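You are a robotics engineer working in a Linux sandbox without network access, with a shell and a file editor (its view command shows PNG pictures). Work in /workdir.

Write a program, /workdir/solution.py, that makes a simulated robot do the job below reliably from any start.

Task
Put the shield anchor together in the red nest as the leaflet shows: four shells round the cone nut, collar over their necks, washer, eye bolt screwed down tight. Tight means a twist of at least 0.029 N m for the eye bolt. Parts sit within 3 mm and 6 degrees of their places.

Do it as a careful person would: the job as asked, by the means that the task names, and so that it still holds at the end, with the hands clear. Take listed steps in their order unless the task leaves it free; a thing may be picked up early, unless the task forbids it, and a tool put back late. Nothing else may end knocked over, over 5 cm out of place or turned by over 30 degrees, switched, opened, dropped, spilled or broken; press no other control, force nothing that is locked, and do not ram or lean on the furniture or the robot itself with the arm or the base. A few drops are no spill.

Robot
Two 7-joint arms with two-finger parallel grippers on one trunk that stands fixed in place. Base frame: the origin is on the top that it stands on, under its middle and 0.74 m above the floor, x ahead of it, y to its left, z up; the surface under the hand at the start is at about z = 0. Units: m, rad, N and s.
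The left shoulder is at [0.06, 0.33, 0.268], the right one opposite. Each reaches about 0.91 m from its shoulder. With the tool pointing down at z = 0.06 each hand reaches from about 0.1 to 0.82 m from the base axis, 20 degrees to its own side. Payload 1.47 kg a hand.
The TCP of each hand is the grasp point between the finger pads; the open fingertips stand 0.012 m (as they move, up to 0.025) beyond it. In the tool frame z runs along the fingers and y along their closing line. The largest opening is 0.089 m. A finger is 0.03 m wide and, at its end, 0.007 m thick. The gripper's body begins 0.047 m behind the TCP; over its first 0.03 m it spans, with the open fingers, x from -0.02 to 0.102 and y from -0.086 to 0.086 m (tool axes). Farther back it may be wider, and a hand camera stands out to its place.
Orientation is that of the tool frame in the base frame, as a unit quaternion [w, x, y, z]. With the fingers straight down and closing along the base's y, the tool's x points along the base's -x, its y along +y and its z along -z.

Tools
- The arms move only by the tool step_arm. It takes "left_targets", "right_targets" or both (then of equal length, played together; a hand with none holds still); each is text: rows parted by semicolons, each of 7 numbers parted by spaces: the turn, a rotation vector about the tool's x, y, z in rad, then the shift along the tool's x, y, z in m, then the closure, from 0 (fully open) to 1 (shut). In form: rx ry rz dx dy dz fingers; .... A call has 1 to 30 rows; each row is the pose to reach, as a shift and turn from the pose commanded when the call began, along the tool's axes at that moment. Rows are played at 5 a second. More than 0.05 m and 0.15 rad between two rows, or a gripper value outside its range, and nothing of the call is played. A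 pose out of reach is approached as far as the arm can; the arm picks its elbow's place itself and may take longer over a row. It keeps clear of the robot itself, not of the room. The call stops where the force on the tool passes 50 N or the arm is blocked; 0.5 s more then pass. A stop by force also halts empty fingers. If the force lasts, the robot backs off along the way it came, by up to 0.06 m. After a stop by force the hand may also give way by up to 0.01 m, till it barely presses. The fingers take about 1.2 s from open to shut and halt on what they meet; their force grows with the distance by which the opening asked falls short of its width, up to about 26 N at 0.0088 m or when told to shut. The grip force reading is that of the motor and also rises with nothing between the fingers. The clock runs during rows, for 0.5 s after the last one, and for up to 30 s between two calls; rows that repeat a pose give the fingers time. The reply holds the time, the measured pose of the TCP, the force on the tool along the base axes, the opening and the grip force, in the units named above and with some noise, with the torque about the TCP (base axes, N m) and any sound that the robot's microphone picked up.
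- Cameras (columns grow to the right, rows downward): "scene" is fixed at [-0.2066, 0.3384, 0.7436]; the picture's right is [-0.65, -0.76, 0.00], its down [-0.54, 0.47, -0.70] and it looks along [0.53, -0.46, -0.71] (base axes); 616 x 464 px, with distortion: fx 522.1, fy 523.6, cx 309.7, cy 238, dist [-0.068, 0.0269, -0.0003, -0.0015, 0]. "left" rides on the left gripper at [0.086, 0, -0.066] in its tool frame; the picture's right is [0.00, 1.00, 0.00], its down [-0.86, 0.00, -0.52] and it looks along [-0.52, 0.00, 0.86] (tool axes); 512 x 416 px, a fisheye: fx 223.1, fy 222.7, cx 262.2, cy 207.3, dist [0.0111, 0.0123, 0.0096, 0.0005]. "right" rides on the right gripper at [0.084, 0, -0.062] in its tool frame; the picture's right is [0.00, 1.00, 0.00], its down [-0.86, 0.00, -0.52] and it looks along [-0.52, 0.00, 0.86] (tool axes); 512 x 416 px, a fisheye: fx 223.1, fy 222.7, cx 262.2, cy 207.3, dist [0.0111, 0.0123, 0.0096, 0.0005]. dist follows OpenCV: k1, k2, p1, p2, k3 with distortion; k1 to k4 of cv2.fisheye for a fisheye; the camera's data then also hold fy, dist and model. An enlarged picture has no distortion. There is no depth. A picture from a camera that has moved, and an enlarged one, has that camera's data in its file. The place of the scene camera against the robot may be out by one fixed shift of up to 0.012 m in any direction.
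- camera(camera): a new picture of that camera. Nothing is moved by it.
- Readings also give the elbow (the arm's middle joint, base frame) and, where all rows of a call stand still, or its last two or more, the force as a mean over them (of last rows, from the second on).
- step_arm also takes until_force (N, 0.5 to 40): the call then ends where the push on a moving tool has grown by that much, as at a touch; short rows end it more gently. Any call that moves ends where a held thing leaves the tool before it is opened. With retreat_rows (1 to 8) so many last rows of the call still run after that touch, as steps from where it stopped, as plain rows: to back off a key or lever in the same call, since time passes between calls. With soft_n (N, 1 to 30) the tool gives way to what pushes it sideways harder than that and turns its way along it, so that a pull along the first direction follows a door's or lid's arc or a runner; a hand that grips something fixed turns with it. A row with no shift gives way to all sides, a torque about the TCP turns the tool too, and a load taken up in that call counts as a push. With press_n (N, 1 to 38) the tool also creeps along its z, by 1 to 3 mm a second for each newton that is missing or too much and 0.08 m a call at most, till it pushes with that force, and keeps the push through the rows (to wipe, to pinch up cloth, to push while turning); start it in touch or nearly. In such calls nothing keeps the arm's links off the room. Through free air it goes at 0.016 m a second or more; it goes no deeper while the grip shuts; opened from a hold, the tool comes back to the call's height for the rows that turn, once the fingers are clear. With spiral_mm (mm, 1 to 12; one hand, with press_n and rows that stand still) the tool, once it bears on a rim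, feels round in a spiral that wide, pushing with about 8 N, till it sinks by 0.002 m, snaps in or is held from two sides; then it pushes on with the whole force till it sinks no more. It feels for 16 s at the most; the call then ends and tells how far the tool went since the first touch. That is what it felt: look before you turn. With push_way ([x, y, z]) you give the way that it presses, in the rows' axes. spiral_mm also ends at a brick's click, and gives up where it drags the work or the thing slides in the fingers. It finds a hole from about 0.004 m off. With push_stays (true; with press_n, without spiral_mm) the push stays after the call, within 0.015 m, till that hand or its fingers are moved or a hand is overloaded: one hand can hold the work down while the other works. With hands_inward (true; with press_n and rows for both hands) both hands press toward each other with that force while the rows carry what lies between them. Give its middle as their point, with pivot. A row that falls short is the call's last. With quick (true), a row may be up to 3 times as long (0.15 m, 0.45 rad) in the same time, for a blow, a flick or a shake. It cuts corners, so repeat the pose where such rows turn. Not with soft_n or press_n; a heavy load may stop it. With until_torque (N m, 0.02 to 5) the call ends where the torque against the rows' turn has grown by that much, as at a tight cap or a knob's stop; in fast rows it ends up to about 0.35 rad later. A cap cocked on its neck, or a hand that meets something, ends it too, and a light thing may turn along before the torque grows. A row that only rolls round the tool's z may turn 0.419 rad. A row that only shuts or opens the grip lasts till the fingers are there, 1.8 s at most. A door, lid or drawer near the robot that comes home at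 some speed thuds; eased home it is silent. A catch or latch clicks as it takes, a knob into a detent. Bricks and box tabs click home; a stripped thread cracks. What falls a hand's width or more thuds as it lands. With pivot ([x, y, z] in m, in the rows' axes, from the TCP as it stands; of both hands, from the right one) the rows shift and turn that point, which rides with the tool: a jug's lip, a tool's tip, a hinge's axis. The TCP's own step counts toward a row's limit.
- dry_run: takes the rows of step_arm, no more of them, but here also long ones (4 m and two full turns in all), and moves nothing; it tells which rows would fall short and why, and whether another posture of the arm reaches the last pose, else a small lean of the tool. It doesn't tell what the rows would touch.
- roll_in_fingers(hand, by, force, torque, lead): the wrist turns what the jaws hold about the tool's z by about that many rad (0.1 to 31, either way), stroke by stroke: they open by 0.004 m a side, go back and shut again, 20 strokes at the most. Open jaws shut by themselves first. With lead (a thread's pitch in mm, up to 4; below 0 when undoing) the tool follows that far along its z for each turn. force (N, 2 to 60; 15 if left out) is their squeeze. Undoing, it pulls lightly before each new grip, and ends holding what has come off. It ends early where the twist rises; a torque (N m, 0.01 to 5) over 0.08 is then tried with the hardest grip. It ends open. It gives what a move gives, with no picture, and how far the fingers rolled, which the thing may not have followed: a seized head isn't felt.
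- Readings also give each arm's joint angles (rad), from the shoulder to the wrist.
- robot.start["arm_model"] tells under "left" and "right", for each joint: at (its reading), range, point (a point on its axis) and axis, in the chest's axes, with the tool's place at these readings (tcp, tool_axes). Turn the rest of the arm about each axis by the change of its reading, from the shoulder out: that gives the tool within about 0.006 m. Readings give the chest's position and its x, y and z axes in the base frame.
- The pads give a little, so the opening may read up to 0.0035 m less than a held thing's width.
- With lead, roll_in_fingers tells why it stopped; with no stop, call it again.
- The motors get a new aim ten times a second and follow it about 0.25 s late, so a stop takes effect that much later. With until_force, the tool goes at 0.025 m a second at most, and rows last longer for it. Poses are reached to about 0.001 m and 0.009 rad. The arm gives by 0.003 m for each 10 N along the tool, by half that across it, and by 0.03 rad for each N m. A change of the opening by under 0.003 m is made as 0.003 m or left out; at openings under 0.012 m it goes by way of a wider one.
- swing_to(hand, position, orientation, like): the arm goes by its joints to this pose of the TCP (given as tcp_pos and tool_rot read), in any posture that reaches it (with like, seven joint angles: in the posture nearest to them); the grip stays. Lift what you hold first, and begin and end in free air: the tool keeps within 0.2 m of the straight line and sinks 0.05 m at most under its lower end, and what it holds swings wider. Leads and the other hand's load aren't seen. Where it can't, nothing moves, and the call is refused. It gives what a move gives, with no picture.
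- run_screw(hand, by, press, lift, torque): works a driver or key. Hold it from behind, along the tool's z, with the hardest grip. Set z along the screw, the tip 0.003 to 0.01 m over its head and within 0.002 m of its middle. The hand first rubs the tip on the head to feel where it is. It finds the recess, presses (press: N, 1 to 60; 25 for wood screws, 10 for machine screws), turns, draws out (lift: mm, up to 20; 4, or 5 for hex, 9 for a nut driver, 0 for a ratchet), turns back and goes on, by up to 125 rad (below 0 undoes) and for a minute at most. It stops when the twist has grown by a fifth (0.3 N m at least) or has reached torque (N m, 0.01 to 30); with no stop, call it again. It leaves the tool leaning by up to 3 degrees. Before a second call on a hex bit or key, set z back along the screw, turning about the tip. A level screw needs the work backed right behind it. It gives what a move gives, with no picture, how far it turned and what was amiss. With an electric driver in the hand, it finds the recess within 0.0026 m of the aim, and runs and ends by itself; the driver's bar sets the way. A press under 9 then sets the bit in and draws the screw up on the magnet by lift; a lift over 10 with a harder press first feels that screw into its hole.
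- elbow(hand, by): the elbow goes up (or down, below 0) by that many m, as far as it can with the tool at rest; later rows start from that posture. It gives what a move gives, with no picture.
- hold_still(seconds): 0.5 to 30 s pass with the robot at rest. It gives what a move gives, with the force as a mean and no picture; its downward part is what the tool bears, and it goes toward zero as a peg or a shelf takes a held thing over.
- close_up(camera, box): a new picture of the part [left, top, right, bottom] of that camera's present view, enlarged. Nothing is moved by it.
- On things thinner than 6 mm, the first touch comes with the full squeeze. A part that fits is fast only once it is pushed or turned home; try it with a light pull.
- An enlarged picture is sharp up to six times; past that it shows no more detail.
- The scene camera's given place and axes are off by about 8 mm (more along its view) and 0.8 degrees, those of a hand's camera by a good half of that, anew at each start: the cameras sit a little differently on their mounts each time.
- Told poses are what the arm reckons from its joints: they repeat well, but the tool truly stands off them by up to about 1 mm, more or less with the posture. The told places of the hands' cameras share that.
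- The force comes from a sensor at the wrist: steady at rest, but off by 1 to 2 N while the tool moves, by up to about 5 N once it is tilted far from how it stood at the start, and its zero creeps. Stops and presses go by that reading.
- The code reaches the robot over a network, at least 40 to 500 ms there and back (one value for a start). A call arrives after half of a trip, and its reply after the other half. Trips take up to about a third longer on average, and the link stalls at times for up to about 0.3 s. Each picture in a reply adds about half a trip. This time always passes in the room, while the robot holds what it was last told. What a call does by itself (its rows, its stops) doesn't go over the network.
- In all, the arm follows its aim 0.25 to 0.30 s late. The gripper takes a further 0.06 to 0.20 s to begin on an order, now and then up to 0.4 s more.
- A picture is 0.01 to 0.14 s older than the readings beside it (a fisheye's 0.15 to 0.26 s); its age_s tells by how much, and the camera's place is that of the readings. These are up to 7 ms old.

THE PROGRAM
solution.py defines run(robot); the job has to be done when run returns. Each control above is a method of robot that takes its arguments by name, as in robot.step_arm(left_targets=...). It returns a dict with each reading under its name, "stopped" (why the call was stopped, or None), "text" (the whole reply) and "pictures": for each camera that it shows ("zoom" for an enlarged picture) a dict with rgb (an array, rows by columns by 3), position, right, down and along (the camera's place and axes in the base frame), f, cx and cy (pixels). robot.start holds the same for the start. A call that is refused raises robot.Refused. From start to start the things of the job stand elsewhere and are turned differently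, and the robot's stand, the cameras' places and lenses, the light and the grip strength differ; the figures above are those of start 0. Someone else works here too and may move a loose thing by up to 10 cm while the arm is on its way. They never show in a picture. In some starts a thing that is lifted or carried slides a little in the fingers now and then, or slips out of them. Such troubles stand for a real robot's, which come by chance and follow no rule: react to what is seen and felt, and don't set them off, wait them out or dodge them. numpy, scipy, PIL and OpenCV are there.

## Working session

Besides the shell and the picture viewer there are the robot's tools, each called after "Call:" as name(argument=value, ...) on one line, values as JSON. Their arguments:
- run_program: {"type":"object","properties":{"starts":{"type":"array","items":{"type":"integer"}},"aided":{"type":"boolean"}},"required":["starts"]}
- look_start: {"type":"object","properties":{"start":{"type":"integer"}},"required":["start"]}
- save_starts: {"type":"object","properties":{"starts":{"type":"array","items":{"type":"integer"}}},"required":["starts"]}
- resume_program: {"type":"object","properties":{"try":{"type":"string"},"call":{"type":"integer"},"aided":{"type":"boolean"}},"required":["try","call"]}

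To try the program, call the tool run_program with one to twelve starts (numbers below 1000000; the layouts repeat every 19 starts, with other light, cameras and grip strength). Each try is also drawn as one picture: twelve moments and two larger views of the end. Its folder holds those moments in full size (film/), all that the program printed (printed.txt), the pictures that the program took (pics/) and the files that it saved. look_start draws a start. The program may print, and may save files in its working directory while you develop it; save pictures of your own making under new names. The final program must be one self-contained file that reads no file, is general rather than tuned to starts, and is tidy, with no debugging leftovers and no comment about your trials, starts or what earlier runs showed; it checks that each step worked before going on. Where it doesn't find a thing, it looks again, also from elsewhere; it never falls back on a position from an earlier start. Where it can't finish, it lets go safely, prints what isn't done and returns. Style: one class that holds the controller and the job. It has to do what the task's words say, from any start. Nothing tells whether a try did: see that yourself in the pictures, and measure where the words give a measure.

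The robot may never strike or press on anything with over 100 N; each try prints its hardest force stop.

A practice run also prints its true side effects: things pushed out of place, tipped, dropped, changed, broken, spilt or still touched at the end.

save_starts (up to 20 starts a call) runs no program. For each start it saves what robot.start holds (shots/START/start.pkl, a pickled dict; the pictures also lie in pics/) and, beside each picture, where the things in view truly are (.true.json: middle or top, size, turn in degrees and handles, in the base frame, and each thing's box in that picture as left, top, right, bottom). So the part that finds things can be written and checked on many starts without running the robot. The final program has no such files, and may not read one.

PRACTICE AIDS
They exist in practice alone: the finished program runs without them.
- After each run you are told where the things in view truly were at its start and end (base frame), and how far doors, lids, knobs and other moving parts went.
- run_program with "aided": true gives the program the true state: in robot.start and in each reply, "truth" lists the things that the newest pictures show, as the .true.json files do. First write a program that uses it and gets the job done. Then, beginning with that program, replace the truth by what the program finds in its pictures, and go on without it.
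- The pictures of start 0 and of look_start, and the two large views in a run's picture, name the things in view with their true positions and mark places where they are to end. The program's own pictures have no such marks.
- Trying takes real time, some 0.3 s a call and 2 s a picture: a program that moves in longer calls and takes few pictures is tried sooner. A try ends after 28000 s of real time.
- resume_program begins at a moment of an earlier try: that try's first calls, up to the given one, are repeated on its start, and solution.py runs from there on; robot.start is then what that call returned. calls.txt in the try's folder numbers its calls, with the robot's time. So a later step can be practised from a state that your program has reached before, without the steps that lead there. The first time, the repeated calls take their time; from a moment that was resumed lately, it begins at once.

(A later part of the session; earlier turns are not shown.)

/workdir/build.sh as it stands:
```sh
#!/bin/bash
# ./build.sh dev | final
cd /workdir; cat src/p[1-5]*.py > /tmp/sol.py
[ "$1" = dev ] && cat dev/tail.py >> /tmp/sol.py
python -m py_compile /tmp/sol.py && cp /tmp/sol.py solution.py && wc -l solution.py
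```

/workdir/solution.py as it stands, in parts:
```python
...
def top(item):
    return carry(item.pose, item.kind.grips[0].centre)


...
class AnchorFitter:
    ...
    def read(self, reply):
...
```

```bash
cd /workdir && cat src/p4_motion.py; sed -n 1,330p src/p5_job.py
```

```text
# ------------------------------------------------------------------------------ motion

def polar(hand, pose):
    """Reach, azimuth and height of the TCP from the arm's foot, and the tool's twist and tilt there."""
    offset = pose[:2, 3] - hand.foot[:2]
    local = frame(turn=(0, 0, -heading_of(offset))) @ pose
    axis = np.cross((0, 0, -1), local[:3, 2])
    tilt = unit(axis) * np.arctan2(norm(axis), -local[2, 2])
    twist = heading_of((frame(turn=-tilt) @ local)[:, 0])
    return np.array([norm(offset), heading_of(offset), pose[2, 3], twist, *tilt[:2]])


def stretch(hand, pose):
    """How far the wrist is from a comfortable reach; under 1 is easy."""
    return ((polar(hand, backed(pose, 200))[0] - 400) / 260) ** 4


def strain(hand, pose):
    """How awkward a tool pose is for this arm, by reach, twist and tilt."""
    twist, sideways, inward = polar(hand, pose)[3:]
    return stretch(hand, pose) + (twist / 2.2) ** 6 + sideways ** 2 + (2 if inward > 0 else 1) * inward ** 2


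def arm_of(model, chest):
    """The arm's joints and its tool in the base frame, at the joint angles that the model names."""
    tool = frame(1000 * np.add(model['tcp'], chest))
    tool[:3, :3] = np.transpose(model['tool_axes'])
    return Record(angles=np.array(model['at']), points=1000 * np.add(model['point'], chest),
                  axes=np.array(model['axis']), tool=tool)


def forecast(hand, poses):
    """How far out to its side the elbow goes, how sharply it folds and how nearly straight the wrist
    gets, as the arm follows the poses with the least turn of its joints."""
    arm, angles, elbow, fold, wrist = hand.arm, hand.joints, 0, 0, PI
    for pose in [*poses, poses[-1]]:
        turns = frame(arm.points, arm.axes * (angles - arm.angles)[:, None]) @ frame(-arm.points)
        links = np.array(list(accumulate(turns, np.matmul)))
        points = carry(links, arm.points[:, None])[:, 0]
        axes = np.einsum('nij,nj->ni', links[:, :3, :3], arm.axes)
        forearm = points[4] + axes[4] * np.dot(points[3] - points[4], axes[4])
        elbow = max(elbow, hand.side * points[3, 1], hand.side * forearm[1])
        tool = links[-1] @ arm.tool
        slopes = np.c_[np.cross(axes, tool[:3, 3] - points), axes].T
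        wanted = np.r_[(pose - tool)[:3, 3], turn_of(pose @ inverse(tool))]
        angles = angles + np.clip(np.linalg.lstsq(slopes, wanted, rcond=None)[0], -0.4, 0.4)
        fold, wrist = max(fold, angles[3]), min(wrist, angles[5])
    return elbow, fold, wrist


def parked(hand):
    return downward((280, 410 * hand.side, 310), hand.side * PI / 2)


def in_rows(path, step):
    """Poses along a path, a function of the share of the way, close enough to be rows of a call."""
    poses = path(np.linspace(0, 1, 21)[:, None])
    moves = inverse(poses[:-1]) @ poses[1:]
    count = int(20 * max(norm(moves[:, :3, 3], axis=1).max() / step, norm(turn_of(moves), axis=1).max() / 0.13)) + 1
    return list(path(np.arange(1, count + 1)[:, None] / count))


def straight(start, goal, step=40):
    move = inverse(start) @ goal
    return in_rows(lambda share: start @ frame(share * move[:3, 3], share * turn_of(move)), step)


def sweep(hand, start, goal):
    """A way round the arm's foot, on which the wrist does not pass its end stop."""
    first, last = polar(hand, start), polar(hand, goal)
    wrist = hand.side * hand.joints[6]
    first[3] = wrist + wrap(first[3] - wrist)

    def path(share):
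        reach, azimuth, height, twist, sideways, inward = (first + share * (last - first)).T
        zero = 0 * reach
        return (frame(hand.foot, np.c_[zero, zero, azimuth]) @ frame(np.c_[reach, zero, height], np.c_[sideways, inward, zero])
                @ frame(turn=np.c_[zero, zero, twist]) @ frame(turn=FLIPPED))
    return in_rows(path, 42)


def helix(start, angle, pitch, step):
    """Poses that roll the tool by the angle, while it follows a thread of that pitch."""
    angles = np.linspace(0, angle, int(abs(angle) / step) + 2)[1:, None]
    return list(start @ frame(angles * (0, 0, pitch / (2 * PI)), angles * (0, 0, 1)))


def backed(pose, distance):
    """The tool pose, drawn back along the fingers."""
    return pose @ frame((0, 0, -distance))


def apart(first, second):
    """How far two poses lie apart, with a turn counted by what it moves 100 mm from the origin."""
    move = inverse(first) @ second
    return norm(move[:3, 3]) + 100 * norm(turn_of(move))


def surface(things):
    return np.vstack([carry(item.pose, item.shape.surface) for item in things])


def clearance(bodies, poses, obstacles):
    """The least gap, up to 30 mm, between the obstacles and the bodies carried through the poses."""
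    poses = np.array(poses)
    return min(distance_to(obstacles, carry(poses, surface(bodies)), 30).min(),
               distance_to(bodies, carry(inverse(poses), surface(obstacles)), 30).min())


def grip_poses(part, hold):
    """Tool poses in the part's frame for that way to hold it, each with the end that it leaves
    the hand with ('any' if no hand could take the top from it) and what speaks against it."""
    facing = {'top': (0, 0, 0), 'side': PI * unit(np.array([1, 0, 1])), 'bottom': FLIPPED}[hold.end]
    for spin, lean, shift in hold.ways:
        room = 40 * max(lean, 0) * (part.kind is BOLT)            # for a finger that leans towards the eye
        site = frame(hold.centre + (0, 0, shift - room), (0, 0, spin)) @ frame(turn=facing)
        tip = downward((0, 0, -hold.bite), 0) @ frame(turn=(0, lean, 0))
        pose = site @ tip @ frame((8 * np.sign(lean), 0, -fingertip(hold.width)))
        awkward = hold.end == 'side' and (shift > 0 or abs(lean) > 0.5)
        end = 'any' if awkward else hold.end
        doubt = (hold.fuss + (lean < -0.5)) * lean ** 2 + 0.05 * (lean != 0) + abs(shift) / 20 + 2.5 * awkward
        yield pose, end, doubt
        if hold.end == 'side':
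            yield pose @ frame(turn=(0, 0, PI)), end, doubt + 1.2


def top_grips(part):
    """A few of the tool poses for taking the part by its top."""
    return [pose for pose, _, _ in grip_poses(part, part.kind.grips[0])][::1 + 12 * part.kind.round]


def passable(part, grip, width):
    """Whether a hand that holds the part so leaves the other room to take it by the top."""
    giver = Record(shape=hand_shape(round(width)), pose=grip)
    taker = Record(shape=hand_shape(round(part.kind.grips[0].width + 15)), pose=frame())
    return any(clearance([taker], [backed(pose, 45), pose], [giver]) > 6 for pose in top_grips(part))


def plumbed(goal, width):
    """The tool pose, set upright about the fingertips if it is nearly so."""
    if goal[2, 2] > -np.cos(0.13):
        return goal
    return backed(downward(carry(goal, (0, 0, fingertip(width))), heading_of(goal[:, 0])), fingertip(width))


def shortfall(goal, hold, obstacles):
    """By how much the fingers have to stop short of the goal, to stay off what the part lies on."""
    lifts = np.arange(0, hold.bite, 0.5)
    tips = grid((-15, 0, 15), np.outer((-1, 1), hold.width / 2 + np.array([0, 5, 11])).ravel(), [fingertip(hold.width)])
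    points = carry(goal, tips - lifts[:, None, None] * (0, 0, 1))
    gaps = np.minimum(distance_to(obstacles, points, 1), points[..., 2]).min(1)
    return min(lifts[gaps > 0.3], default=hold.bite)
# ----------------------------------------------------------------------------- the job

class AnchorFitter:
    """Drives the hands, keeps track of the things and puts the anchor together.

    A step that does not come out as it should raises RuntimeError, and the job goes on
    from whatever the hands then hold and the cameras see.
    """

    def __init__(self, robot):
        self.robot = robot
        self.hands = [Record(name=name, side=side, foot=np.array([60.0, 330 * side, 0]), opening=OPEN,
                             load=None, held_width=0, calibrated=False) for name, side in (('left', 1), ('right', -1))]
        self.hands[0].other, self.hands[1].other = self.hands[::-1]
        self.read(robot.start)
        for hand in self.hands:
            hand.arm = arm_of(robot.start['arm_model'][hand.name], robot.start['chest position'])
            hand.lens = robot.start['pictures'][hand.name]
            hand.mount = hand.told_mount = inverse(hand.pose) @ camera_pose(hand.lens)
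        self.trunk = [thing('mast', MAST, frame()), thing('foot of the mast', MAST_FOOT, frame()),
                      *[thing('foot of an arm', ARM_FOOT, frame(hand.foot)) for hand in self.hands]]
        self.leaflet, self.nest = thing('leaflet', LEAFLET), thing('nest', NEST)
        self.bolt_holder, self.shell_holder = thing('bolt holder', BOLT_HOLDER), thing('shell holder', SHELL_HOLDER)
        self.fixtures = [self.leaflet, self.nest, self.bolt_holder, self.shell_holder]
        self.shells = [thing(f'shell {number}', SHELL) for number in (1, 2, 3, 4)]
        self.nut, self.collar = thing('cone nut', NUT), thing('collar', COLLAR)
        self.washer, self.bolt = thing('washer', WASHER), thing('eye bolt', BOLT)
        self.parts = [self.nut, *self.shells, self.collar, self.washer, self.bolt]
        for part in self.parts:
            part.seated, part.spin = False, 0
        self.chosen, self.failed = [], []

    def known(self, *without):
        """The things whose places are known."""
        return [item for item in self.trunk + self.fixtures + self.parts
                if item.pose is not None and not any(item is other for other in without)]

    def stack(self):
        return [part for part in self.parts if part.seated]

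    def holder(self, part):
        return next((hand for hand in self.hands if hand.load is part), None)

    # ---- moving

    def read(self, reply):
        for hand in self.hands:
            w, x, y, z = reply[f'{hand.name}_tool_rot']
            hand.pose = frame(1000 * np.array(reply[f'{hand.name}_tcp_pos']), Rotation.from_quat([x, y, z, w]).as_rotvec())
            hand.width = 1000 * reply[f'{hand.name}_gripper_width']
            hand.shape = hand_shape(round(hand.width))
            hand.joints, hand.elbow = np.array(reply[f'{hand.name}_joint angles']), reply[f'{hand.name}_elbow']
            hand.force, hand.torque = np.array(reply[f'{hand.name}_wrist_force']), np.array(reply[f'{hand.name}_ft_torque'])
            if hand.load:
                hand.load.pose = hand.pose @ hand.hold

    @staticmethod
    def rows(hand, poses):
        moves = inverse(hand.pose) @ np.array(poses)
        turns = turn_of(moves)
        for before, turn in zip(turns, turns[1:]):
            if norm(turn - before) > PI:                          # past half a turn: keep counting up
                turn -= 2 * PI * unit(turn)
        table = np.c_[turns, moves[:, :3, 3] / 1000, np.full(len(moves), 1 - hand.opening / OPEN)]
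        return {f'{hand.name}_targets': ';'.join(' '.join(f'{value:.5f}' for value in row) for row in table)}

    def play(self, hand, poses, **options):
        """Moves the hand through the poses, and tells whether a limit in the options ended that early."""
        for first in range(0, len(poses), 20):
            reply = self.robot.step_arm(**self.rows(hand, poses[first:first + 20]), **options)
            self.read(reply)
            for each in self.hands:
                self.check_load(each)
            if reply['stopped'] and not options:
                raise RuntimeError(f'the {hand.name} arm was stopped: {reply["stopped"]}')
            if reply['stopped']:
                return True
        return False

    @staticmethod
    def check_load(hand):
        """If the fingers have closed further, the load is gone, or is a shell that has rolled up on its edge."""
        part = hand.load
        if part and hand.width < hand.held_width - PAD_GIVE:
            if part.kind is not SHELL or hand.width < 3:
                hand.load = None
                raise RuntimeError(f'the {part.name} slipped out of the {hand.name} hand')
            hand.held_width, hand.hold = hand.width, turned(hand.hold, SHELL, (0, 0, PI / 2))
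            part.pose = hand.pose @ hand.hold

    def set_fingers(self, hand, opening):
        if abs(hand.opening - opening) > 1:
            hand.opening = opening
            self.play(hand, [hand.pose] * 2)

    def settle(self, hand, goal, point=(0, 0, 24)):
        """Goes straight to the goal, and makes up for what this point of the tool falls short by."""
        for _ in range(3):
            if norm(carry(goal, point) - carry(hand.pose, point)) < 0.25 and apart(goal, hand.pose) < 1.5:
                break
            self.play(hand, straight(hand.pose, goal, 15) + [goal])

    def feel(self, hand, goal, step, force=4):
        """Goes straight towards the goal, and tells whether it touched something on the way."""
        return self.play(hand, straight(hand.pose, goal, step), until_force=force)

    def bodies(self, hand, opening):
        """The hand and its load, in the tool frame."""
        if hand.load:
            return [Record(shape=hand.shape, pose=frame()), Record(shape=hand.load.shape, pose=hand.hold)]
        return [Record(shape=hand_shape(round(opening)), pose=frame())]

    def route(self, hand, goal, opening):
        """The clearest way to the goal: up, across and down."""
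        bodies, obstacles = self.bodies(hand, opening), [*self.known(hand.load), hand.other]
        points, ways = surface(bodies), []
        if apart(hand.pose, goal) < 25:
            return straight(hand.pose, goal)
        for height in (125, 170, 225, 280):
            start, end = (raised(pose, max(0, height - carry(pose, points)[:, 2].min())) for pose in (hand.pose, goal))
            across = sweep(hand, start, end)
            gap = clearance(bodies, across, obstacles)
            ways.append((min(gap, 22) - height / 100, straight(hand.pose, start) + across + straight(end, goal, 30)))
            if gap >= 22:
                break
        merit, way = max(ways, key=lambda way: way[0])
        return way if merit > 2 else None

    def head_for(self, hand, goal, opening):
        """Takes the clearest way to the goal, and tells whether the hand got there."""
        way = self.route(hand, goal, opening)
        if way is None:
            raise RuntimeError(f'there is no clear way for the {hand.name} hand')
        if apart(hand.pose, goal) > 3:
            hand.opening = hand.opening if hand.load else opening
            self.play(hand, way + [goal])
        if not hand.load:
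            self.set_fingers(hand, opening)
        return apart(hand.pose, goal) < 15

    def travel(self, hand, goal, opening=OPEN):
        if not self.head_for(hand, goal, opening):
            raise RuntimeError(f'the {hand.name} hand fell short of its goal')

    def park(self, *hands):
        for hand in hands:
            if not self.head_for(hand, parked(hand), OPEN) or norm(hand.joints - HOME) > 0.3:
                self.swing_home(hand)

    def swing_home(self, hand):
        """Parks a hand that is in free air, by its joints, so that the elbow ends tucked in."""
        goal = parked(hand)
        turn = np.roll(Rotation.from_matrix(goal[:3, :3]).as_quat(), 1)
        try:
            self.read(self.robot.swing_to(hand=hand.name, position=list(goal[:3, 3] / 1000),
                                          orientation=list(turn), like=list(HOME)))
        except self.robot.Refused as refusal:
            print(f'The {hand.name} arm keeps its posture: {refusal}')

    def tuck_in(self, hand):
        """Lifts an elbow that has swung far out to its side."""
        if 1000 * hand.side * hand.elbow[1] > ELBOW_ROOM + 40:
            self.read(self.robot.elbow(hand=hand.name, by=0.1))

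    def best(self, plans, obstacles, moving=0.2):
        """The cheapest plan whose poses are clear of the obstacles and within the arm's reach, if there is one."""
        for plan in plans:
            plan.doubts = self.doubts(plan, obstacles)
            plan.cost += moving * min(1, apart(plan.hand.pose, plan.poses[0]) / 40)
            plan.cost += sum(0.5 * max(0, 1 - apart(tried.poses[-1], plan.poses[-1]) / 60)
                             for tried in self.failed if tried.hand is plan.hand)
        refusals = 0
        while plans and refusals < 10:
            plan = min(plans, key=lambda plan: plan.cost)
            if plan.cost > 12:
                break
            doubt = next(plan.doubts, None)
            if doubt is None:
                self.chosen.append(plan)
                return plan
            plan.cost += doubt
            if doubt == np.inf:
                refusals += 1
                for other in plans:
                    if other.hand is plan.hand:
                        other.cost += 1 / max(apart(other.poses[-1], plan.poses[-1]) / 20, 0.01) ** 2
        return None

    def choose(self, plans, obstacles):
        plan = self.best(plans, obstacles)
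        if plan is None:
            raise RuntimeError('no hand has a clear way there')
        return plan

    def doubts(self, plan, obstacles):
        """The further costs of a plan, one by one, so that the slow checks are spent on good plans only."""
        hand = plan.hand
        plan.gap = clearance(self.bodies(hand, plan.opening), plan.poses, obstacles)
        yield 5 / max(plan.gap + 0.3, 0.01) - 0.15
        plan.elbow, plan.fold, plan.wrist = forecast(hand, sweep(hand, hand.pose, plan.poses[0]) + plan.poses)
        excess = (plan.elbow - ELBOW_ROOM) / 13, (plan.fold - 3) / 0.1, (0.5 - plan.wrist) / 0.2
        yield np.sum(np.clip(excess, 0, (3, 2, 2)) ** 2)
        if getattr(plan, 'end', None) == 'side' and not passable(plan.part, plan.grip, plan.width):
            plan.end = 'any'
            yield 2.5
        yield self.rehearse(plan)

    def rehearse(self, plan):
        """What speaks against the plan after a dry run: only while it leaves a tight spot may the arm fall short."""
        way = self.route(plan.hand, plan.poses[0], plan.opening)
        if way is None:
            return np.inf
        way = way[:-1][::len(way) // 14 + 1] + [plan.poses[0], plan.poses[-1]]
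        short = re.search(r'fall short: row ([\d, ]+)', self.robot.dry_run(**self.rows(plan.hand, way))['text'])
        rows = [int(row) for row in short[1].split(',')] if short else [0]
        return 0.2 * rows[-1] if rows[-1] <= min(len(rows), len(way) // 2 - 1) else np.inf

    # ---- looking

    def look(self, hand, centre=None, radius=None, drift=0.01):
        """A list of one view from the hand's camera: all it sees, or the part round a centre if that shows."""
        if centre is None:
            picture = self.robot.camera(camera=hand.name)['pictures'][hand.name]
        else:
            camera, size = hand.pose @ hand.mount, np.array(hand.lens['rgb'].shape[1::-1])
            pixel = project(hand.lens, camera, centre)
            if norm(pixel - size / 2) > 235 or not 10 < pixel[1] < 0.8 * size[1]:
                return []
            half = hand.lens['f'] * radius / norm(centre - camera[:3, 3])
            box = np.clip(np.round([*(pixel - half), *(pixel + half)]), 0, [*size, *size])
            picture = self.robot.close_up(camera=hand.name, box=[int(side) for side in box])['pictures']['zoom']
        return [Record(image=features(picture['rgb']), lens=picture, drift=drift, fields={}, blind=False,
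                       camera=camera_pose(picture) @ inverse(hand.told_mount) @ hand.mount,
                       hands=[Record(shape=each.shape, pose=each.pose) for each in self.hands])]

    def calibrate(self, hand):
        """Finds how the camera truly sits on the hand, from where it shows the open fingers."""
        wide = self.look(hand)
        close = [view for y in (-46, 46) for view in self.look(hand, carry(hand.pose, (0, y, -5)), 30)]
        for view in wide + close:
            view.camera, view.hands = hand.told_mount, []
        fingers = Record(shape=finger_outline(), kind=Record(size=60), pose=frame(),
                         axes=frame((0, 0, -10), turn_of(hand.told_mount)), slack=np.array([3.5, 3.5, 7, 0.008, 0.008, 0.008]))
        align(fingers, wide)
        fit([fingers], wide, (2, 1.5, 1))
        fit([fingers], close, (1.5, 1, 0.6, 0.4, 0.3))
        if fingers.match > 0.75:
            hand.mount, hand.calibrated = inverse(fingers.pose) @ hand.told_mount, True

    def survey(self, wanted):
        """Finds afresh all that is loose, and looks again from elsewhere while a part is missing."""
        self.park(*self.hands)
        loose = self.fixtures + [part for part in self.parts if not part.seated]
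        for shift, height in ((0, 310), (-60, 270), (30, 340)):
            wide, near = [], [[], [], []]
            for x, y, heading in ((300, 170, -2.5), (280, 410, PI / 2), (290, 170, 0)):
                for hand in self.hands:
                    self.travel(hand, downward((x + shift, y * hand.side, height), heading * hand.side))
                    if not hand.calibrated:
                        self.calibrate(hand)
                wide += [view for hand in self.hands if hand.calibrated for view in self.look(hand, drift=0.7)]
                for fixture, views in zip(self.fixtures[1:], near):
                    if fixture.pose is not None:
                        views += self.close_ups(middle(fixture), fixture.kind.size + 35)
            while loose:
                item = loose.pop()
                item.pose = item.pose if item is self.nest else None
            if all(hand.calibrated for hand in self.hands) and self.find_fixtures(wide):
                self.find_in_holders()
                self.find_on_table(wide)
                self.find_aloft(near)
                if all(part.pose is not None for part in self.parts):
                    break
        if wanted.pose is None:
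            raise RuntimeError(f'the {wanted.name} is not to be seen')

    def close_ups(self, centre, radius):
        return [view for hand in self.hands for view in self.look(hand, centre, radius, 1.5)]

    def find_fixtures(self, wide):
        for item in self.fixtures:
            if item.pose is None:
                near, step = 280 if item is self.leaflet else 50, item.kind.step
                cells = grid(np.arange(near, 620, step), np.arange(-420, 460, step))
                found = search(item.kind, cells, wide, wide, self.known())
                item.pose = found.pose if found.match > 0.42 else None
            if item is self.nest and item.pose is not None:
                refine(item, self.close_ups(middle(item), 70), self.known(item))
        return self.leaflet.pose is not None and self.nest.pose is not None

    def missing(self, sort):
        return next((part for part in self.parts if part.kind is sort and part.pose is None), None)

    def find_in_holders(self):
        for holder, sort, slots in ((self.shell_holder, SHELL, SHELL_SLOTS), (self.bolt_holder, WASHER, [WASHER_PEG])):
            if holder.pose is None or not self.missing(sort):
                continue
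            views = self.close_ups(middle(holder) + (0, 0, 25), 100)
            fit([loosened(holder, 2, 0.002, 0.03, 0.2)], views, (3, 2, 1.5), self.known(holder))
            for pose in sorted(holder.pose @ slots, key=lambda pose: min(polar(hand, pose)[0] for hand in self.hands)):
                upright, askew = (loosened(thing('', sort, pose), 0.8, 0.012, 0.06, 0.05) for _ in range(2))
                prove(upright, views, (2.5, 1.5, 1), self.known())
                if upright.match <= 0.5:
                    track(askew, [], views, self.known())
                if self.missing(sort) and (upright.match > 0.5 or askew.match > 0.65):
                    adopt(self.missing(sort), upright if upright.match > 0.5 else askew)

    def find_on_table(self, wide):
        """Tries each missing part on each patch of brass, and believes the best fits first."""
        fits, taken = [], set()
        for cells, height in brass_patches(wide, self.known()):
            views = self.close_ups(np.r_[cells.mean(0), height / 2], max(norm(np.ptp(cells, axis=0)), height) / 2 + 15)
            for sort in filter(self.missing, (BOLT, SHELL, NUT, WASHER, COLLAR) if views else ()):
                item = search(sort, cells, wide, views, self.known())
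                if item.match > 0.42:
                    item.cells = set(map(tuple, cells[distance_to([item], np.insert(cells, 2, 10, 1), 20) < 15]))
                    item.merit += 0.5 * len(item.cells) / len(cells)
                    fits.append(item)
        for item in sorted(fits, key=lambda item: -item.merit):
            if item.merit > 1.4 and self.missing(item.kind) and len(item.cells & taken) < len(item.cells) / 2:
                adopt(self.missing(item.kind), item)
                taken |= item.cells

    def find_aloft(self, near):
        """Looks on and against the fixtures for parts that are missing, or lie at one and match badly."""
        for part in self.parts:
            if not part.seated and (part.pose is None or part.match < 0.7):
                for fixture, views in zip(self.fixtures[1:], near):
                    if fixture.pose is None or len(views) < 2:
                        continue
```

```bash
cd /workdir && sed -n 331,800p src/p5_job.py
```

```text
                    if part.pose is None or distance_to([fixture], surface([part]), 10).min() < 10:
                        found = search_aloft(part.kind, fixture, views, self.known(part))
                        least = 0.53 if part.pose is None else part.match + 0.05
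                        if found.match > least and has_room(found, self.known(part)):
                            adopt(part, found)

    def watch(self, hand, focus, headings, distances):
        """Puts the hand where its camera has the focus in view from the side."""
        plans = []
        for heading, distance in grid(hand.side * np.radians(headings), distances):
            pose = downward(focus + distance * np.array([np.cos(heading), np.sin(heading), 0.75]), heading)
            plans.append(Record(hand=hand, opening=OPEN, poses=[pose], cost=strain(hand, pose) + distance / 200))
        self.travel(hand, self.choose(plans, [*self.known(), hand.other]).poses[0])

    def views_of(self, hand, part):
        """Close views of the part from this hand, and from the one that holds it."""
        giver = self.holder(part)
        views = self.look(hand, middle(part), part.kind.size + 12)
        if part.kind is SHELL or giver:
            views += self.look(hand, top(part), 30)
        if giver:
            views += self.look(giver, middle(part), part.kind.size + 12, 2)
        return [brass_only(view) if giver and part.kind is SHELL else view for view in views]

    def locate(self, hand, part, slack, twins=()):
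        """Measures the part, and what lies right beside it, as this hand sees them."""
        giver, views = self.holder(part), self.views_of(hand, part)
        beside = [loosened(item, 1.5, 0.002, 0.02, 0.3) for item in self.fixtures[1:]
                  if item.pose is not None and distance_to([item], surface([part]), 20).min() < 20]
        found = loosened(Record(**vars(part)), slack, slack / (50 if giver else 150), slack / 60, slack if giver else 0.05)
        track(found, beside, views, self.known(part, *beside))
        try_twins(found, twins, views, self.known(part))
        self.believe(part, found, 0.48)

    def inspect_shell(self, giver):
        """Has the other hand look from the side at how a shell lies in the fingers."""
        self.watch(giver.other, middle(giver.load), (150, 165, 180, 195), (80, 110))
        self.believe(giver.load, search_in_hand(giver, self.views_of(giver.other, giver.load)), 0.55)

    def believe(self, part, found, least_match):
        if found.match < least_match:
            raise RuntimeError(f'the {part.name} is not where it was')
        part.pose, giver = found.pose, self.holder(part)
        if giver:
            giver.hold = inverse(giver.pose) @ part.pose

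    # ---- taking hold

    def grip_plans(self, part, hands):
        """Ways to take the part: from above if it lies somewhere, by its top if a hand holds it."""
        plans, held, obstacles = [], self.holder(part), self.known(part)
        for hold in part.kind.grips[:1 if held else None]:
            for pose, end, doubt in grip_poses(part, hold):
                goal = part.pose @ pose if held else plumbed(part.pose @ pose, hold.width)
                if goal[2, 2] > -0.72 and not held:
                    continue
                short = shortfall(goal, hold, obstacles)
                if hold.bite - short < 1.5:
                    continue
                goal = backed(goal, short)
                hover = backed(goal, max(45, (145 - goal[2, 3]) / max(-goal[2, 2], 0.8)))
                poses = [hover, *straight(hover, backed(goal, 2), 16)]
                for hand in hands:
                    cost = strain(hand, goal) + doubt + 3 / (hold.bite - short) - 3 / hold.bite
                    if part.kind is SHELL and end == 'top':
                        cost += min(strain(hand, self.seat(part, spin) @ pose) for spin in self.spins(part))
                    plans += [Record(hand=hand, part=part, end=end, grip=backed(pose, short), shallow=short > 0,
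                                     width=hold.width, opening=max(12.5, hold.width + spare), poses=poses, cost=cost + extra)
                              for spare, extra in ((15, 0), (8, 0.6))]
        return plans

    def approach(self, part, hands):
        """Brings a hand over the part and looks at it from there, until the best grip stays the same."""
        giver, plan = self.holder(part), None
        twins = part.kind.twins if part.kind is not SHELL or abs(part.pose[2, 2]) < 0.7 else ()
        slack = 1.5 if giver and part.kind is SHELL else 3
        for _ in range(4):
            earlier, obstacles = plan, self.known(part) + [giver] * bool(giver)
            plan = self.best(self.grip_plans(part, hands), obstacles, 1 if earlier else 0.2)
            if plan is None or earlier and earlier.hand is plan.hand and apart(plan.hand.pose, plan.poses[0]) < 25:
                break
            if not giver:
                self.park(plan.hand.other)
            self.travel(plan.hand, plan.poses[0], plan.opening)
            self.locate(plan.hand, part, slack, () if earlier else twins)
        return plan

    def take(self, plan):
        """Shuts the hand on the part, and lifts it or has the other hand let go."""
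        hand, part, giver = plan.hand, plan.part, self.holder(plan.part)
        self.set_fingers(hand, plan.opening)
        self.settle(hand, plan.poses[0])
        if self.feel(hand, backed(plan.poses[-1], 10), 5) or self.feel(hand, plan.poses[-1], 2.5):
            raise RuntimeError(f'the fingers met something on the way to the {part.name}')
        self.locate(hand, part, 1.5)
        tip = (0, 0, fingertip(plan.width))
        goal = frame(carry(part.pose @ plan.grip, tip) - carry(plan.poses[-1], tip)) @ plan.poses[-1]
        self.settle(hand, backed(goal, 2))
        if self.feel(hand, backed(goal, -2 * plan.shallow), 1):
            self.settle(hand, backed(hand.pose, 0.2 + abs(fingertip(plan.width) - fingertip(plan.opening))))
        self.set_fingers(hand, 0)
        if not (3 if part.kind is SHELL else plan.width - PAD_GIVE) < hand.width < plan.width + 2.5:
            self.set_fingers(hand, plan.opening)
            raise RuntimeError(f'the fingers did not shut on the {part.name}')
        if giver:
            self.release(giver, 110)
        hand.load, hand.end, hand.held_width, hand.hold = part, plan.end, plan.width, inverse(plan.grip)
        part.seated = False
        if not giver:
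            if self.feel(hand, backed(hand.pose, 35), 5, 15):
                hand.load = None
                raise RuntimeError(f'the {part.name} is caught on something')
            self.play(hand, straight(hand.pose, plan.poses[0], 25))
            self.tuck_in(hand)

    def release(self, hand, retreat):
        hand.load = None
        if not hand.opening:
            self.set_fingers(hand, max(12.5, hand.width + 8, hand.held_width + 8))
        self.play(hand, straight(hand.pose, backed(hand.pose, 12), 6) + straight(backed(hand.pose, 12), backed(hand.pose, retreat), 25))

    def drag_out(self, part):
        """Sets the shut fingertips on a part that no grip can get at, and draws it towards the open."""
        plans, obstacles, spot = [], self.known(part), middle(part) + (0, 0, 3)
        for way in SPINS[::2]:
            shifts = frame(np.outer((0, 10, 25, 40), (np.cos(way), np.sin(way), 0)))
            gaps = distance_to(obstacles, carry(shifts, surface([part]) + (0, 0, 1)), 25).min(1)
            for heading, tilt in grid(SPINS[::2], (-0.3, 0, 0.3)) if gaps.min() > gaps[0] - 1 else ():
                pose = backed(downward(spot, heading) @ frame(turn=(tilt, 0, 0)), fingertip(0))
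                plans += [Record(hand=hand, opening=0, poses=[backed(pose, 120), backed(pose, 50), *shifts @ pose], shift=shifts[-1],
                                 cost=strain(hand, pose) + tilt ** 2 + (25 - gaps[1:].mean()) / 5) for hand in self.hands]
        self.park(*self.hands)
        plan = self.choose(plans, obstacles)
        self.travel(plan.hand, plan.poses[0])
        self.locate(plan.hand, part, 3)
        hand, touch = plan.hand, frame(middle(part) - spot) @ plan.poses[2]
        self.set_fingers(hand, 0)
        self.settle(hand, backed(touch, 50))
        if self.feel(hand, backed(touch, 20), 5) or self.feel(hand, backed(touch, -2), 2):
            self.play(hand, [hand.pose] * 3 + straight(hand.pose, plan.shift @ hand.pose, 3), press_n=5)
        self.play(hand, straight(hand.pose, backed(hand.pose, 100), 20))

    def pick_up(self, part):
        """Takes the part; if only an awkward grip or none can be had, gets it into the open first."""
        for _ in range(4):
            if part.pose is None:
                self.survey(part)
            self.park(*self.hands)
            plan = self.approach(part, self.hands)
            if plan is None:
                self.drag_out(part)
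            else:
                self.take(plan)
                if plan.end != 'any':
                    return
                self.put_down(plan.hand)
            part.pose = None
        raise RuntimeError(f'the {part.name} gives no good grip')

    def hand_over(self, part):
        """One hand holds the part out level across the table, and the other takes it by the top."""
        giver, plans, tops = self.holder(part), [], top_grips(part)
        level = frame(turn=(0, -PI / 2, 0)) @ downward((0, 0, 0), PI * (giver.hold[0, 2] < -0.5))
        self.park(giver.other)
        for x, y, z, heading in grid((270, 320, 370), (-50, 10, 70, 130), (200, 250, 300), (1.45, 1.7, 1.95)):
            spot = np.array([x, y * giver.side, z])
            pose = frame(spot, (0, 0, -giver.side * heading)) @ level
            taking = min(stretch(giver.other, pose @ giver.hold @ each) for each in tops)
            over_nest = max(0, 1 - norm(spot[:2] - self.nest.pose[:2, 3]) / 100)
            plans.append(Record(hand=giver, opening=0, poses=[pose, backed(pose, 110)],
                                cost=3 * stretch(giver, pose) + taking + over_nest + z / 300))
        self.travel(giver, self.choose(plans, self.known(part)).poses[0])
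        if part.kind is SHELL:
            self.inspect_shell(giver)
        plan = self.approach(part, [giver.other])
        if plan is None:
            raise RuntimeError(f'the {giver.other.name} hand cannot get at the top of the {part.name}')
        self.take(plan)
        self.park(giver)

    # ---- putting in

    def seat(self, part, spin):
        """The pose in which the part belongs in the nest, turned by the spin."""
        return frame(self.nest.pose[:3, 3] + (0, 0, part.kind.seat), (0, 0, heading_of(self.nest.pose[:, 0]) + spin))

    def spins(self, part):
        """The turns with which the part may go in."""
        if part.kind is SHELL:
            return [spin for spin in SPINS[::6] if not any(shell.seated and shell.spin == spin for shell in self.shells)]
        return SPINS[::6] + WIND_UP if part is self.bolt else SPINS

    def entry(self, part, spin):
        """The pose from which the part goes down: centred on whatever it has to go over or into."""
        pose = raised(self.seat(part, spin), part.kind.entry)
        under = self.shells if part is self.collar else [self.collar] if part is self.washer else [self.washer] * (part is self.bolt)
        if under:
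            pose[:2, 3] = np.mean([top(item)[:2] for item in under], 0)
        return pose

    def watch_seat(self, hand, part):
        focus = np.r_[self.nest.pose[:2, 3], 60 if part is self.nut else 110]
        self.watch(hand, focus, (60, 75, 90, 105, 120), (215, 260))

    def sight(self, hand, part, axes, slack):
        """Measures the part together with the nest and what is in it, from both hands."""
        spots = [(np.r_[self.nest.pose[:2, 3], 35], 50)]
        if part.kind is not NUT:
            spots.append((np.r_[self.nest.pose[:2, 3], 125], 38))
        if part is self.bolt:
            spots.append((top(part) - (0, 0, 45), 55))
        views = [view for centre, radius in spots for view in self.look(hand, centre, radius)]
        views += self.look(hand.other, (spots[0][0] + top(part)) / 2, norm(top(part) - spots[0][0]) / 2 + 45, 1.5)
        below = [item for item in self.stack() if item is not part]
        others = self.known(part, self.nest, *below)
        for reaches, slackness in (((3, 2, 1.2), 1.5), ((1.2, 0.8, 0.6), 0.5)):
            before = self.nest.pose
            views = fit([loosened(self.nest, slackness, 0.001, 0.01, 0.1)], views, reaches, self.known(self.nest))
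            for item in below:
                item.pose = self.nest.pose @ inverse(before) @ item.pose
        part.axes, part.slack = axes, np.array(slack)
        beside = [loosened(item, 0.5, 0.015, 0.03, 0.3, frame(item.pose[:3, 3])) for item in below]
        track(part, [loosened(self.nest, 0.3, 0.001, 0.003), *beside], views, others)

    def put_in(self, part):
        hand, sort = self.holder(part), part.kind
        aside = frame((14 * (sort is SHELL), 0, 0))
        plans = []
        for spin in self.spins(part):
            poses = [raised(self.entry(part, spin) @ aside, 18), raised(self.seat(part, spin), sort.release)]
            poses = [pose @ inverse(hand.hold) for pose in poses]
            plans.append(Record(hand=hand, opening=0, poses=poses, spin=spin,
                                cost=strain(hand, poses[1]) - 0.25 * hand.side * poses[1][1, 0]))
        self.park(hand.other)
        plan = self.choose(plans, self.known(part, self.nest, *self.stack()))
        part.spin = plan.spin
        self.travel(hand, plan.poses[0])
        self.watch_seat(hand.other, part)
        for _ in range(3):
            self.sight(hand, part, hand.pose @ frame((0, 0, 15)), (2, 0.4, 2.5, 0.01, 0.06, 0.03))
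            if part.match < 0.4:
                raise RuntimeError(f'the {part.name} is not to be seen in the fingers')
            hand.hold = inverse(hand.pose) @ part.pose
            tool = inverse(hand.hold)
            entry, foot = self.entry(part, plan.spin), carry(hand.hold, (0, 0, sort.shape.low[2]))
            self.settle(hand, entry @ aside @ tool, foot)
            if sort is SHELL:
                self.feel(hand, entry @ tool, 1.5, 3)
                self.settle(hand, entry @ tool, foot)
            home = raised(self.seat(part, plan.spin), sort.release - 2 * (sort is not SHELL))
            if part is self.washer:
                home[:2, 3] = entry[:2, 3]
            self.feel(hand, home @ tool, 2, 8)
            if part.pose[2, 3] - self.seat(part, 0)[2, 3] < sort.release + 2:
                break
            self.play(hand, straight(hand.pose, entry @ tool, 8) + straight(entry @ tool, raised(entry @ aside, 18) @ tool, 8))
        else:
            raise RuntimeError(f'the {part.name} does not go in')
        self.release(hand, 45)
        self.check_seated(hand, part, 0.4)
        if not part.seated:
            raise RuntimeError(f'the {part.name} does not sit right')

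    def check_seated(self, hand, part, least_match):
        seat = raised(self.seat(part, part.spin), part.kind.release * (part is self.bolt))
        part.pose = seat.copy()
        self.sight(hand, part, frame(seat[:3, 3]), (1, 1, 3, 0.015, 0.015, 0.04))
        offset = norm(middle(part) - carry(seat, part.kind.middle))
        part.seated = part.match > least_match and offset < 2.5 and part.pose[2, 2] > np.cos(0.08)

    def install(self, part):
        if part.seated:
            return
        if not self.holder(part):
            self.pick_up(part)
        if self.holder(part).end != 'top':
            self.hand_over(part)
        self.put_in(part)

    # ---- screwing

    def eye_grip(self, hand):
        """The upright grip on the eye that leaves the wrist most room to turn it clockwise."""
        centre = self.bolt.pose[:3, 3] + (0, 0, 35 + fingertip(BOLT.grips[0].width))
        azimuth = heading_of(centre - hand.foot)
        twist = STROKE[0] - (STROKE[0] + azimuth - heading_of(self.bolt.pose[:, 0])) % PI
        return downward(centre, azimuth + twist)

    def reach_eye(self):
        """Brings the better placed hand down round the eye, open wide enough to roll past it."""
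        plans = []
        self.park(*self.hands)
        for hand in self.hands:
            grip = self.eye_grip(hand)
            first = grip @ frame(turn=(0, 0, polar(hand, grip)[3] - STROKE[0]))
            poses = [backed(grip, 55), *helix(first, STROKE[0] - STROKE[1], 0, 0.3), grip]
            plans.append(Record(hand=hand, opening=WIDE, poses=poses, cost=stretch(hand, grip)))
        plan = self.choose(plans, self.known(*self.stack()))
        self.travel(plan.hand, plan.poses[0], WIDE)
        self.bolt_gap(plan.hand)
        if self.feel(plan.hand, plan.poses[-1], 5):
            raise RuntimeError('the fingers met something on the way to the eye')
        return plan.hand

    def bolt_gap(self, hand):
        """Measures how far the bolt still stands over its seat."""
        self.sight(hand, self.bolt, frame(self.bolt.pose[:3, 3]), (1, 1, 3, 0.015, 0.015, 0.05))
        if self.bolt.match < 0.4:
            raise RuntimeError('the eye bolt is not to be seen in the nest')
        return self.bolt.pose[2, 3] - self.seat(self.bolt, 0)[2, 3]

    @staticmethod
    def roll_to(hand, twist):
        return helix(hand.pose, polar(hand, hand.pose)[3] - twist, 0, 0.4)

    def turn_eye(self, hand, angle, pitch=0, press=0):
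        """Turns the eye clockwise, stroke by stroke, and tells the twist felt at the end of the last."""
        while angle > 0:
            grip = self.eye_grip(hand)
            start = polar(hand, grip)[3]
            stroke = min(angle, start - STROKE[1])
            angle -= stroke
            self.play(hand, self.roll_to(hand, start) + [grip])
            self.set_fingers(hand, 0)
            if abs(hand.width - BOLT.grips[0].width) > 2.5:
                raise RuntimeError('the fingers did not shut on the eye')
            if press:
                self.play(hand, [hand.pose] * 5 + helix(hand.pose, stroke, pitch, 0.15), press_n=press)
            else:
                self.play(hand, helix(hand.pose, stroke, pitch, 0.25))
            torque = hand.torque[2]
            self.set_fingers(hand, WIDE)
            height = max(self.bolt.pose[2, 3] - pitch * stroke / (2 * PI), self.seat(self.bolt, 0)[2, 3])
            self.bolt.pose = frame((*self.bolt.pose[:2, 3], height), (0, 0, heading_of(grip[:, 0]) - stroke))
        return torque - hand.torque[2]

    def run_in(self, hand):
        gap = self.bolt_gap(hand)
        while gap > 0.7:
            self.turn_eye(hand, 2 * PI * min(gap + 0.5, 6.5) / PITCH, PITCH)
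            gap, before = self.bolt_gap(hand), gap
            if gap > before - 0.3:
                break
        if gap > PITCH:
            raise RuntimeError('the eye bolt does not go down as it is turned')

    def tighten(self, hand):
        """The anchor turns freely in the nest, so the hand presses it down to turn against its friction."""
        twists = []
        for press in (12, 12, 12, 12, 15, 15, 18, 18):
            twists.append(self.turn_eye(hand, 0.45, press=press))
            if len(twists) >= 3 and np.median(twists[-3:]) > 2 * TIGHT:
                return
        raise RuntimeError('the eye bolt does not come tight')

    def seam_turn(self, hand):
        """Rolls the camera round the anchor, and tells how far anticlockwise of the nest's corners the seams are."""
        seams = 0
        for twist in np.array([-3, -1, 1, 3]) * PI / 4:
            self.play(hand, self.roll_to(hand, twist))
            sleeve = loosened(thing('sleeve', SLEEVE, frame(self.nest.pose[:3, 3])), 2, 0.01, 0.001, 0.1)
            views = fit([sleeve], self.look(hand, middle(sleeve), 40), (2.5, 1.5, 0.8), [self.nest, self.bolt])
            seams += sum(seam_direction(sleeve, view) for view in views)
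        if abs(seams) < 1.2:
            raise RuntimeError('the seams between the shells are not to be seen')
        return wrap(np.angle(seams) / 4 - heading_of(self.nest.pose[:, 0]) - PI / 4, PI / 2)

    def square(self, hand):
        """Turns the tight anchor on until its seams and its eye stand as the leaflet shows them."""
        for _ in range(5):
            turn = self.seam_turn(hand)
            eye = heading_of(self.bolt.pose[:, 0]) - heading_of(self.nest.pose[:, 1])
            if abs(wrap(eye - turn, PI)) > 1:
                turn += PI / 2
            if abs(turn) < 0.025:
                return
            self.turn_eye(hand, turn % PI - 0.01)
        raise RuntimeError('the anchor does not come square to the nest')

    def screw_down(self, bolt):
        hand = self.reach_eye()
        self.run_in(hand)
        self.tighten(hand)
        self.square(hand)
        if self.bolt_gap(hand) > PITCH:
            raise RuntimeError(f'the {bolt.name} stands over its seat')
        self.release(hand, 60)

    # ---- the whole job

    def put_down(self, hand):
        """Sets the hand's load down on a free spot of the table, as low as it will go."""
        plans, points = [], surface(self.bodies(hand, 0))
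        for x, y, twist, lean in grid(np.arange(150, 451, 50), np.arange(-300, 301, 50), (-PI / 2, PI / 2), LEANS):
            pose = downward((x, y, 0), heading_of((x, y) - hand.foot[:2]) + twist) @ frame(turn=(0, lean, 0))
            pose = raised(pose, -carry(pose, points)[:, 2].min())
            height = carry(pose @ hand.hold, hand.load.kind.middle)[2]
            plans.append(Record(hand=hand, opening=0, poses=[raised(pose, 130), raised(pose, 60), pose],
                                cost=strain(hand, pose) + height / 12 + np.hypot(x - 320, y) / 400))
        self.park(hand.other)
        plan = self.choose(plans, self.known(hand.load))
        self.travel(hand, plan.poses[0])
        self.feel(hand, raised(plan.poses[-1], -3), 4)
        self.release(hand, 60)

    def draw_back(self):
        """Takes empty hands away from whatever they were at."""
        for hand in self.hands:
            self.tuck_in(hand)
            if not hand.load and hand.opening < OPEN:
                self.release(hand, np.clip(260 - hand.pose[2, 3], 60, 110))

    def recover(self, part, start_afresh):
        """Clears the hands after a trouble, and forgets where the part is unless it shows in the nest."""
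        self.draw_back()
        if self.holder(part) and start_afresh:
            self.put_down(self.holder(part))
        if self.holder(part) or part.seated or self.nest.pose is None:
            return
        last_seen, part.pose = part.pose, None
        if last_seen is not None and norm(last_seen[:2, 3] - self.nest.pose[:2, 3]) < 35:
            self.park(*self.hands)
            for hand in self.hands:
                self.watch_seat(hand, part)
            self.check_seated(self.hands[0], part, 0.6)
            if part.match <= 0.6:
                part.pose = None

    def persist(self, step, part):
        self.failed = []
        for attempt in range(11):
            self.chosen = []
            try:
                if attempt:
                    self.recover(part, attempt % 3 == 0)
                return step(part)
            except (RuntimeError, self.robot.Refused) as trouble:
                print(f'Trying again, since {trouble}.')
                self.failed += self.chosen
        raise RuntimeError(f'the {part.name} gives trouble again and again')

    def clear_hands(self):
        self.draw_back()
        for hand in self.hands:
            if hand.load:
                self.put_down(hand)
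        self.park(*self.hands)

    def run(self):
        steps = [(self.install, part, f'put in the {part.name}') for part in self.parts]
        steps.append((self.screw_down, self.bolt, 'screw the eye bolt down tight'))
        try:
            for hand in self.hands:
                self.play(hand, straight(hand.pose, raised(hand.pose, max(0, 320 - hand.pose[2, 3]))))
            for hand in self.hands:
                self.swing_home(hand)
            while steps:
                self.persist(*steps[0][:2])
                steps.pop(0)
            print('The shield anchor is together and its eye bolt is tight.')
        except (RuntimeError, self.robot.Refused) as trouble:
            print(f'Stopped, since {trouble}. Not done:', ', '.join(words for _, _, words in steps))
        try:
            self.clear_hands()
        except (RuntimeError, self.robot.Refused) as trouble:
            print(f'The hands are not clear, since {trouble}.')


def run(robot):
    AnchorFitter(robot).run()
```

```bash
cd /workdir && cp dev/hooks_plain.py dev/hooks.py && ./build.sh final && (python -m pyflakes solution.py 2>&1 | head; python -m pylint --version 2>&1 | head -1); cat dev/fake.py; cat dev/hooks_plain.py; cat dev/hooks_resume.py; cat dev/hooks_drop.py; nproc; free -g; ls runs | tail -30
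```

```text
1713 solution.py
python3.13: No module named pyflakes
python3.13: No module named pylint
import sys,pickle,glob,json,cv2,time,copy,resource
sys.path.insert(0,'/workdir/dev'); sys.path.insert(0,'/workdir')
from rp import replay
import numpy as np
np.set_printoptions(precision=2,suppress=True,linewidth=200)
cv2.setNumThreads(1)
class Done(BaseException): pass
def dec(r):
    r=dict(r)
    if r.get('pictures'): r['pictures']={k:dict(p,rgb=cv2.imdecode(p['rgb'],1)) for k,p in r['pictures'].items()}
    return r
class Fake:
    class Refused(Exception): pass
    def __init__(s,R): s.R=R; s.k=0; s.start=dec(R[0][2])
    def __getattr__(s,name):
        def call(**kw):
            s.k+=1
            if s.k>=len(s.R) or s.R[s.k][0]!=name: raise Done()
            return dec(s.R[s.k][2])
        return call
def code(run=None):
    src=open('/workdir/runs/%s/solution.py'%run).read().split('# ===== development only')[0] if run else ''.join(open(f).read() for f in sorted(glob.glob('/workdir/src/p[1-5]*.py')))
    G={}; exec(compile(src,'sol','exec'),G); return G
def rss(): return resource.getrusage(resource.RUSAGE_SELF).ru_maxrss//1024
def main(robot):
    a=AnchorFitter(robot)
    def save(s,*k): pickle.dump({t.name:t.pose for t in a.fixtures+a.parts}|{h.name:h.mount for h in a.hands}|{h.name+'told':h.told_mount for h in a.hands}|{h.name+'lens':h.lens for h in a.hands},open('state%d.pkl'%_CALLS[0],'wb'))
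    wrapm('persist',None,save); a.run()
def main(robot):
    import glob
    from types import SimpleNamespace
    sys.path.insert(0,'/workdir/dev')
    now=robot.start
    for run,call in RESUME:
        f=open('/workdir/runs/%s/replay.pkl'%run,'rb'); first=pickle.load(f)[2]
        for k in range(call):
            r=pickle.load(f)[2]
            if 'left_tcp_pos' in r: last=r
        if norm(np.subtract(last['left_joint angles'],now['left_joint angles']))+norm(np.subtract(last['right_joint angles'],now['right_joint angles']))<.03 and abs(last['t']-now['t'])<8: break
    else: raise Exception('no such resume %s'%now['t'])
    first['pictures']={k:dict(p,rgb=cv2.imdecode(p['rgb'],1)) for k,p in first['pictures'].items()}
    robot.start=first; a=AnchorFitter(robot); a.read(now); log('RESUMED',run,call)
    n=max(k for k in [int(p.split('state')[-1][:-4]) for p in glob.glob('/workdir/runs/%s/state*.pkl'%run)] if k<=call)
    st=pickle.load(open('/workdir/runs/%s/state%d.pkl'%(run,n),'rb'))
    a.nest.pose=st['nest']
    for h in a.hands: h.mount=st[h.name]; h.calibrated=True; h.opening=h.width if h.width<88 else OPEN
    for p in a.parts:
        q=st[p.name]
        if q is not None and norm(q[:2,3]-a.nest.pose[:2,3])<5:
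            p.pose=q; p.seated=True; p.match=.8; p.spin=min(SPINS[::6],key=lambda s:abs(wrap(heading_of(q[:,0])-heading_of(a.nest.pose[:,0])-s)))
    def save(s,*k): pickle.dump({t.name:t.pose for t in a.fixtures+a.parts}|{h.name:h.mount for h in a.hands},open('state%d.pkl'%_CALLS[0],'wb'))
    wrapm('persist',None,save)
    a.draw_back(); a.run()
RESUME=[('026_start5',468),('026_start17',330),('026_start3',601),('026_start2',180),('026_start9',298),('026_start13',447),('026_start16',506)]
def main(robot):
    a=AnchorFitter(robot)
    def save(s,*k): pickle.dump({t.name:t.pose for t in a.fixtures+a.parts}|{h.name:h.mount for h in a.hands}|{h.name+'told':h.told_mount for h in a.hands}|{h.name+'lens':h.lens for h in a.hands},open('state%d.pkl'%_CALLS[0],'wb'))
    rng=np.random.default_rng(SEED+int(1e4*abs(robot.start['left_tcp_pos'][0])+1e7*abs(robot.start['right_tcp_pos'][1])))
    todo={p.name:rng.uniform(0,1) for p in a.parts if rng.random()<CHANCE.get(p.name,.3)}; log('DROPS',todo)
    def drop(s,part):
        if part.name in todo:
            h=s.holder(part); s.park(h.other); share=todo.pop(part.name)
            spin=min(s.spins(part),key=lambda q:strain(h,s.seat(part,q)@inverse(h.hold)))
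            way=s.route(h,raised(s.entry(part,spin),18)@inverse(h.hold),0)
            d=np.array([norm(p[:2,3]-s.nest.pose[:2,3]) for p in way]); n=int(share*np.argmax(d<d[-1]+45))
            if n: s.play(h,way[:n])
            log('DROPPING',part.name,brief(part)); h.opening=h.width+14
            s.play(h,way[n:n+2]+way[n+1:n+2]); s.set_fingers(h,0)
    wrapm('put_in',None,drop)
    wrapm('persist',None,save); a.run()
SEED=1; CHANCE={'cone nut':.3,'collar':.5,'washer':.8,'eye bolt':.5,'shell 1':.4,'shell 2':.4,'shell 3':.4,'shell 4':.4}
2
               total        used        free      shared  buff/cache   available
Mem:               3           0           3           0           0           3
Swap:              0           0           0
023_start3
023_start4
023_start6
023_start7
023_start8
023_start9
024_start9
025_start1
025_start13
025_start14
025_start15
025_start16
025_start17
025_start2
025_start3
025_start4
025_start5
025_start7
025_start9
026_start0
026_start13
026_start14
026_start16
026_start17
026_start2
026_start3
026_start5
026_start7
026_start9
027_start5
```

```bash
cd /workdir && cat > dev/lint.py <<'E'
import ast,builtins,sys,symtable,re
src=open(sys.argv[1]).read(); tree=ast.parse(src); top=symtable.symtable(src,'s','exec')
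G={s.get_name() for s in top.get_symbols() if s.is_assigned() or s.is_imported() or s.is_namespace()}
used=set()
def walk(t):
    for s in t.get_symbols():
        n=s.get_name()
        if s.is_referenced() and (s.is_global() or t is top):
            used.add(n)
            if n not in G and not hasattr(builtins,n) and not s.is_local(): print('undefined',n,t.get_name())
        if t is not top and t.get_type()=='function' and s.is_local() and not s.is_referenced() and n not in('_','self') and not any(n in [x.get_name() for x in c.get_symbols()] for c in t.get_children()) and not n.startswith('.'): print('unused local',n,t.get_name())
    for c in t.get_children(): walk(c)
walk(top); print('unused globals',G-used)
C=[n for n in tree.body if isinstance(n,ast.ClassDef)][0]; M={f.name:f for f in C.body if isinstance(f,ast.FunctionDef)}
F={f.name:f for f in tree.body if isinstance(f,ast.FunctionDef)}
stored={n.attr for n in ast.walk(tree) if isinstance(n,ast.Attribute) and isinstance(n.ctx,ast.Store)}
um=set()
for n in ast.walk(tree):
    if isinstance(n,ast.Attribute) and isinstance(n.value,ast.Name) and n.value.id=='self':
        um.add(n.attr)
        if n.attr not in M and n.attr not in stored: print('no attr',n.attr,n.lineno)
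    if isinstance(n,ast.Call):
        f=None
        if isinstance(n.func,ast.Name) and n.func.id in F: f,off=F[n.func.id],0
        if isinstance(n.func,ast.Attribute) and isinstance(n.func.value,ast.Name) and n.func.value.id=='self' and n.func.attr in M: f=M[n.func.attr]; off=0 if f.decorator_list else 1
        if f and not any(isinstance(a,ast.Starred) for a in n.args):
            lo=len(f.args.args)-off-len(f.args.defaults); hi=99 if f.args.vararg else len(f.args.args)-off
            if len(n.args)+len(n.keywords)<lo or len(n.args)>hi: print('bad call',f.name,n.lineno)
print('unused methods',set(M)-um); print('long lines',sum(len(l)>120 for l in src.split('\n')),'max',max(map(len,src.split('\n'))))
E
python dev/lint.py solution.py; grep -n "elbow" runs/027_start5/calls.txt | head -3
```

```text
unused local step block
unused local step ring
unused local points lambda
unused local image nearest_edge
unused local across nearest_edge
unused local along nearest_edge
unused local others align
unused local let_down search_aloft
unused local without known
unused local views survey
unused local centre close_ups
unused local radius close_ups
unused local poses grip_plans
unused local cost grip_plans
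unused local pose drag_out
unused globals {'run'}
unused methods {'__init__', 'run'}
long lines 14 max 136
```

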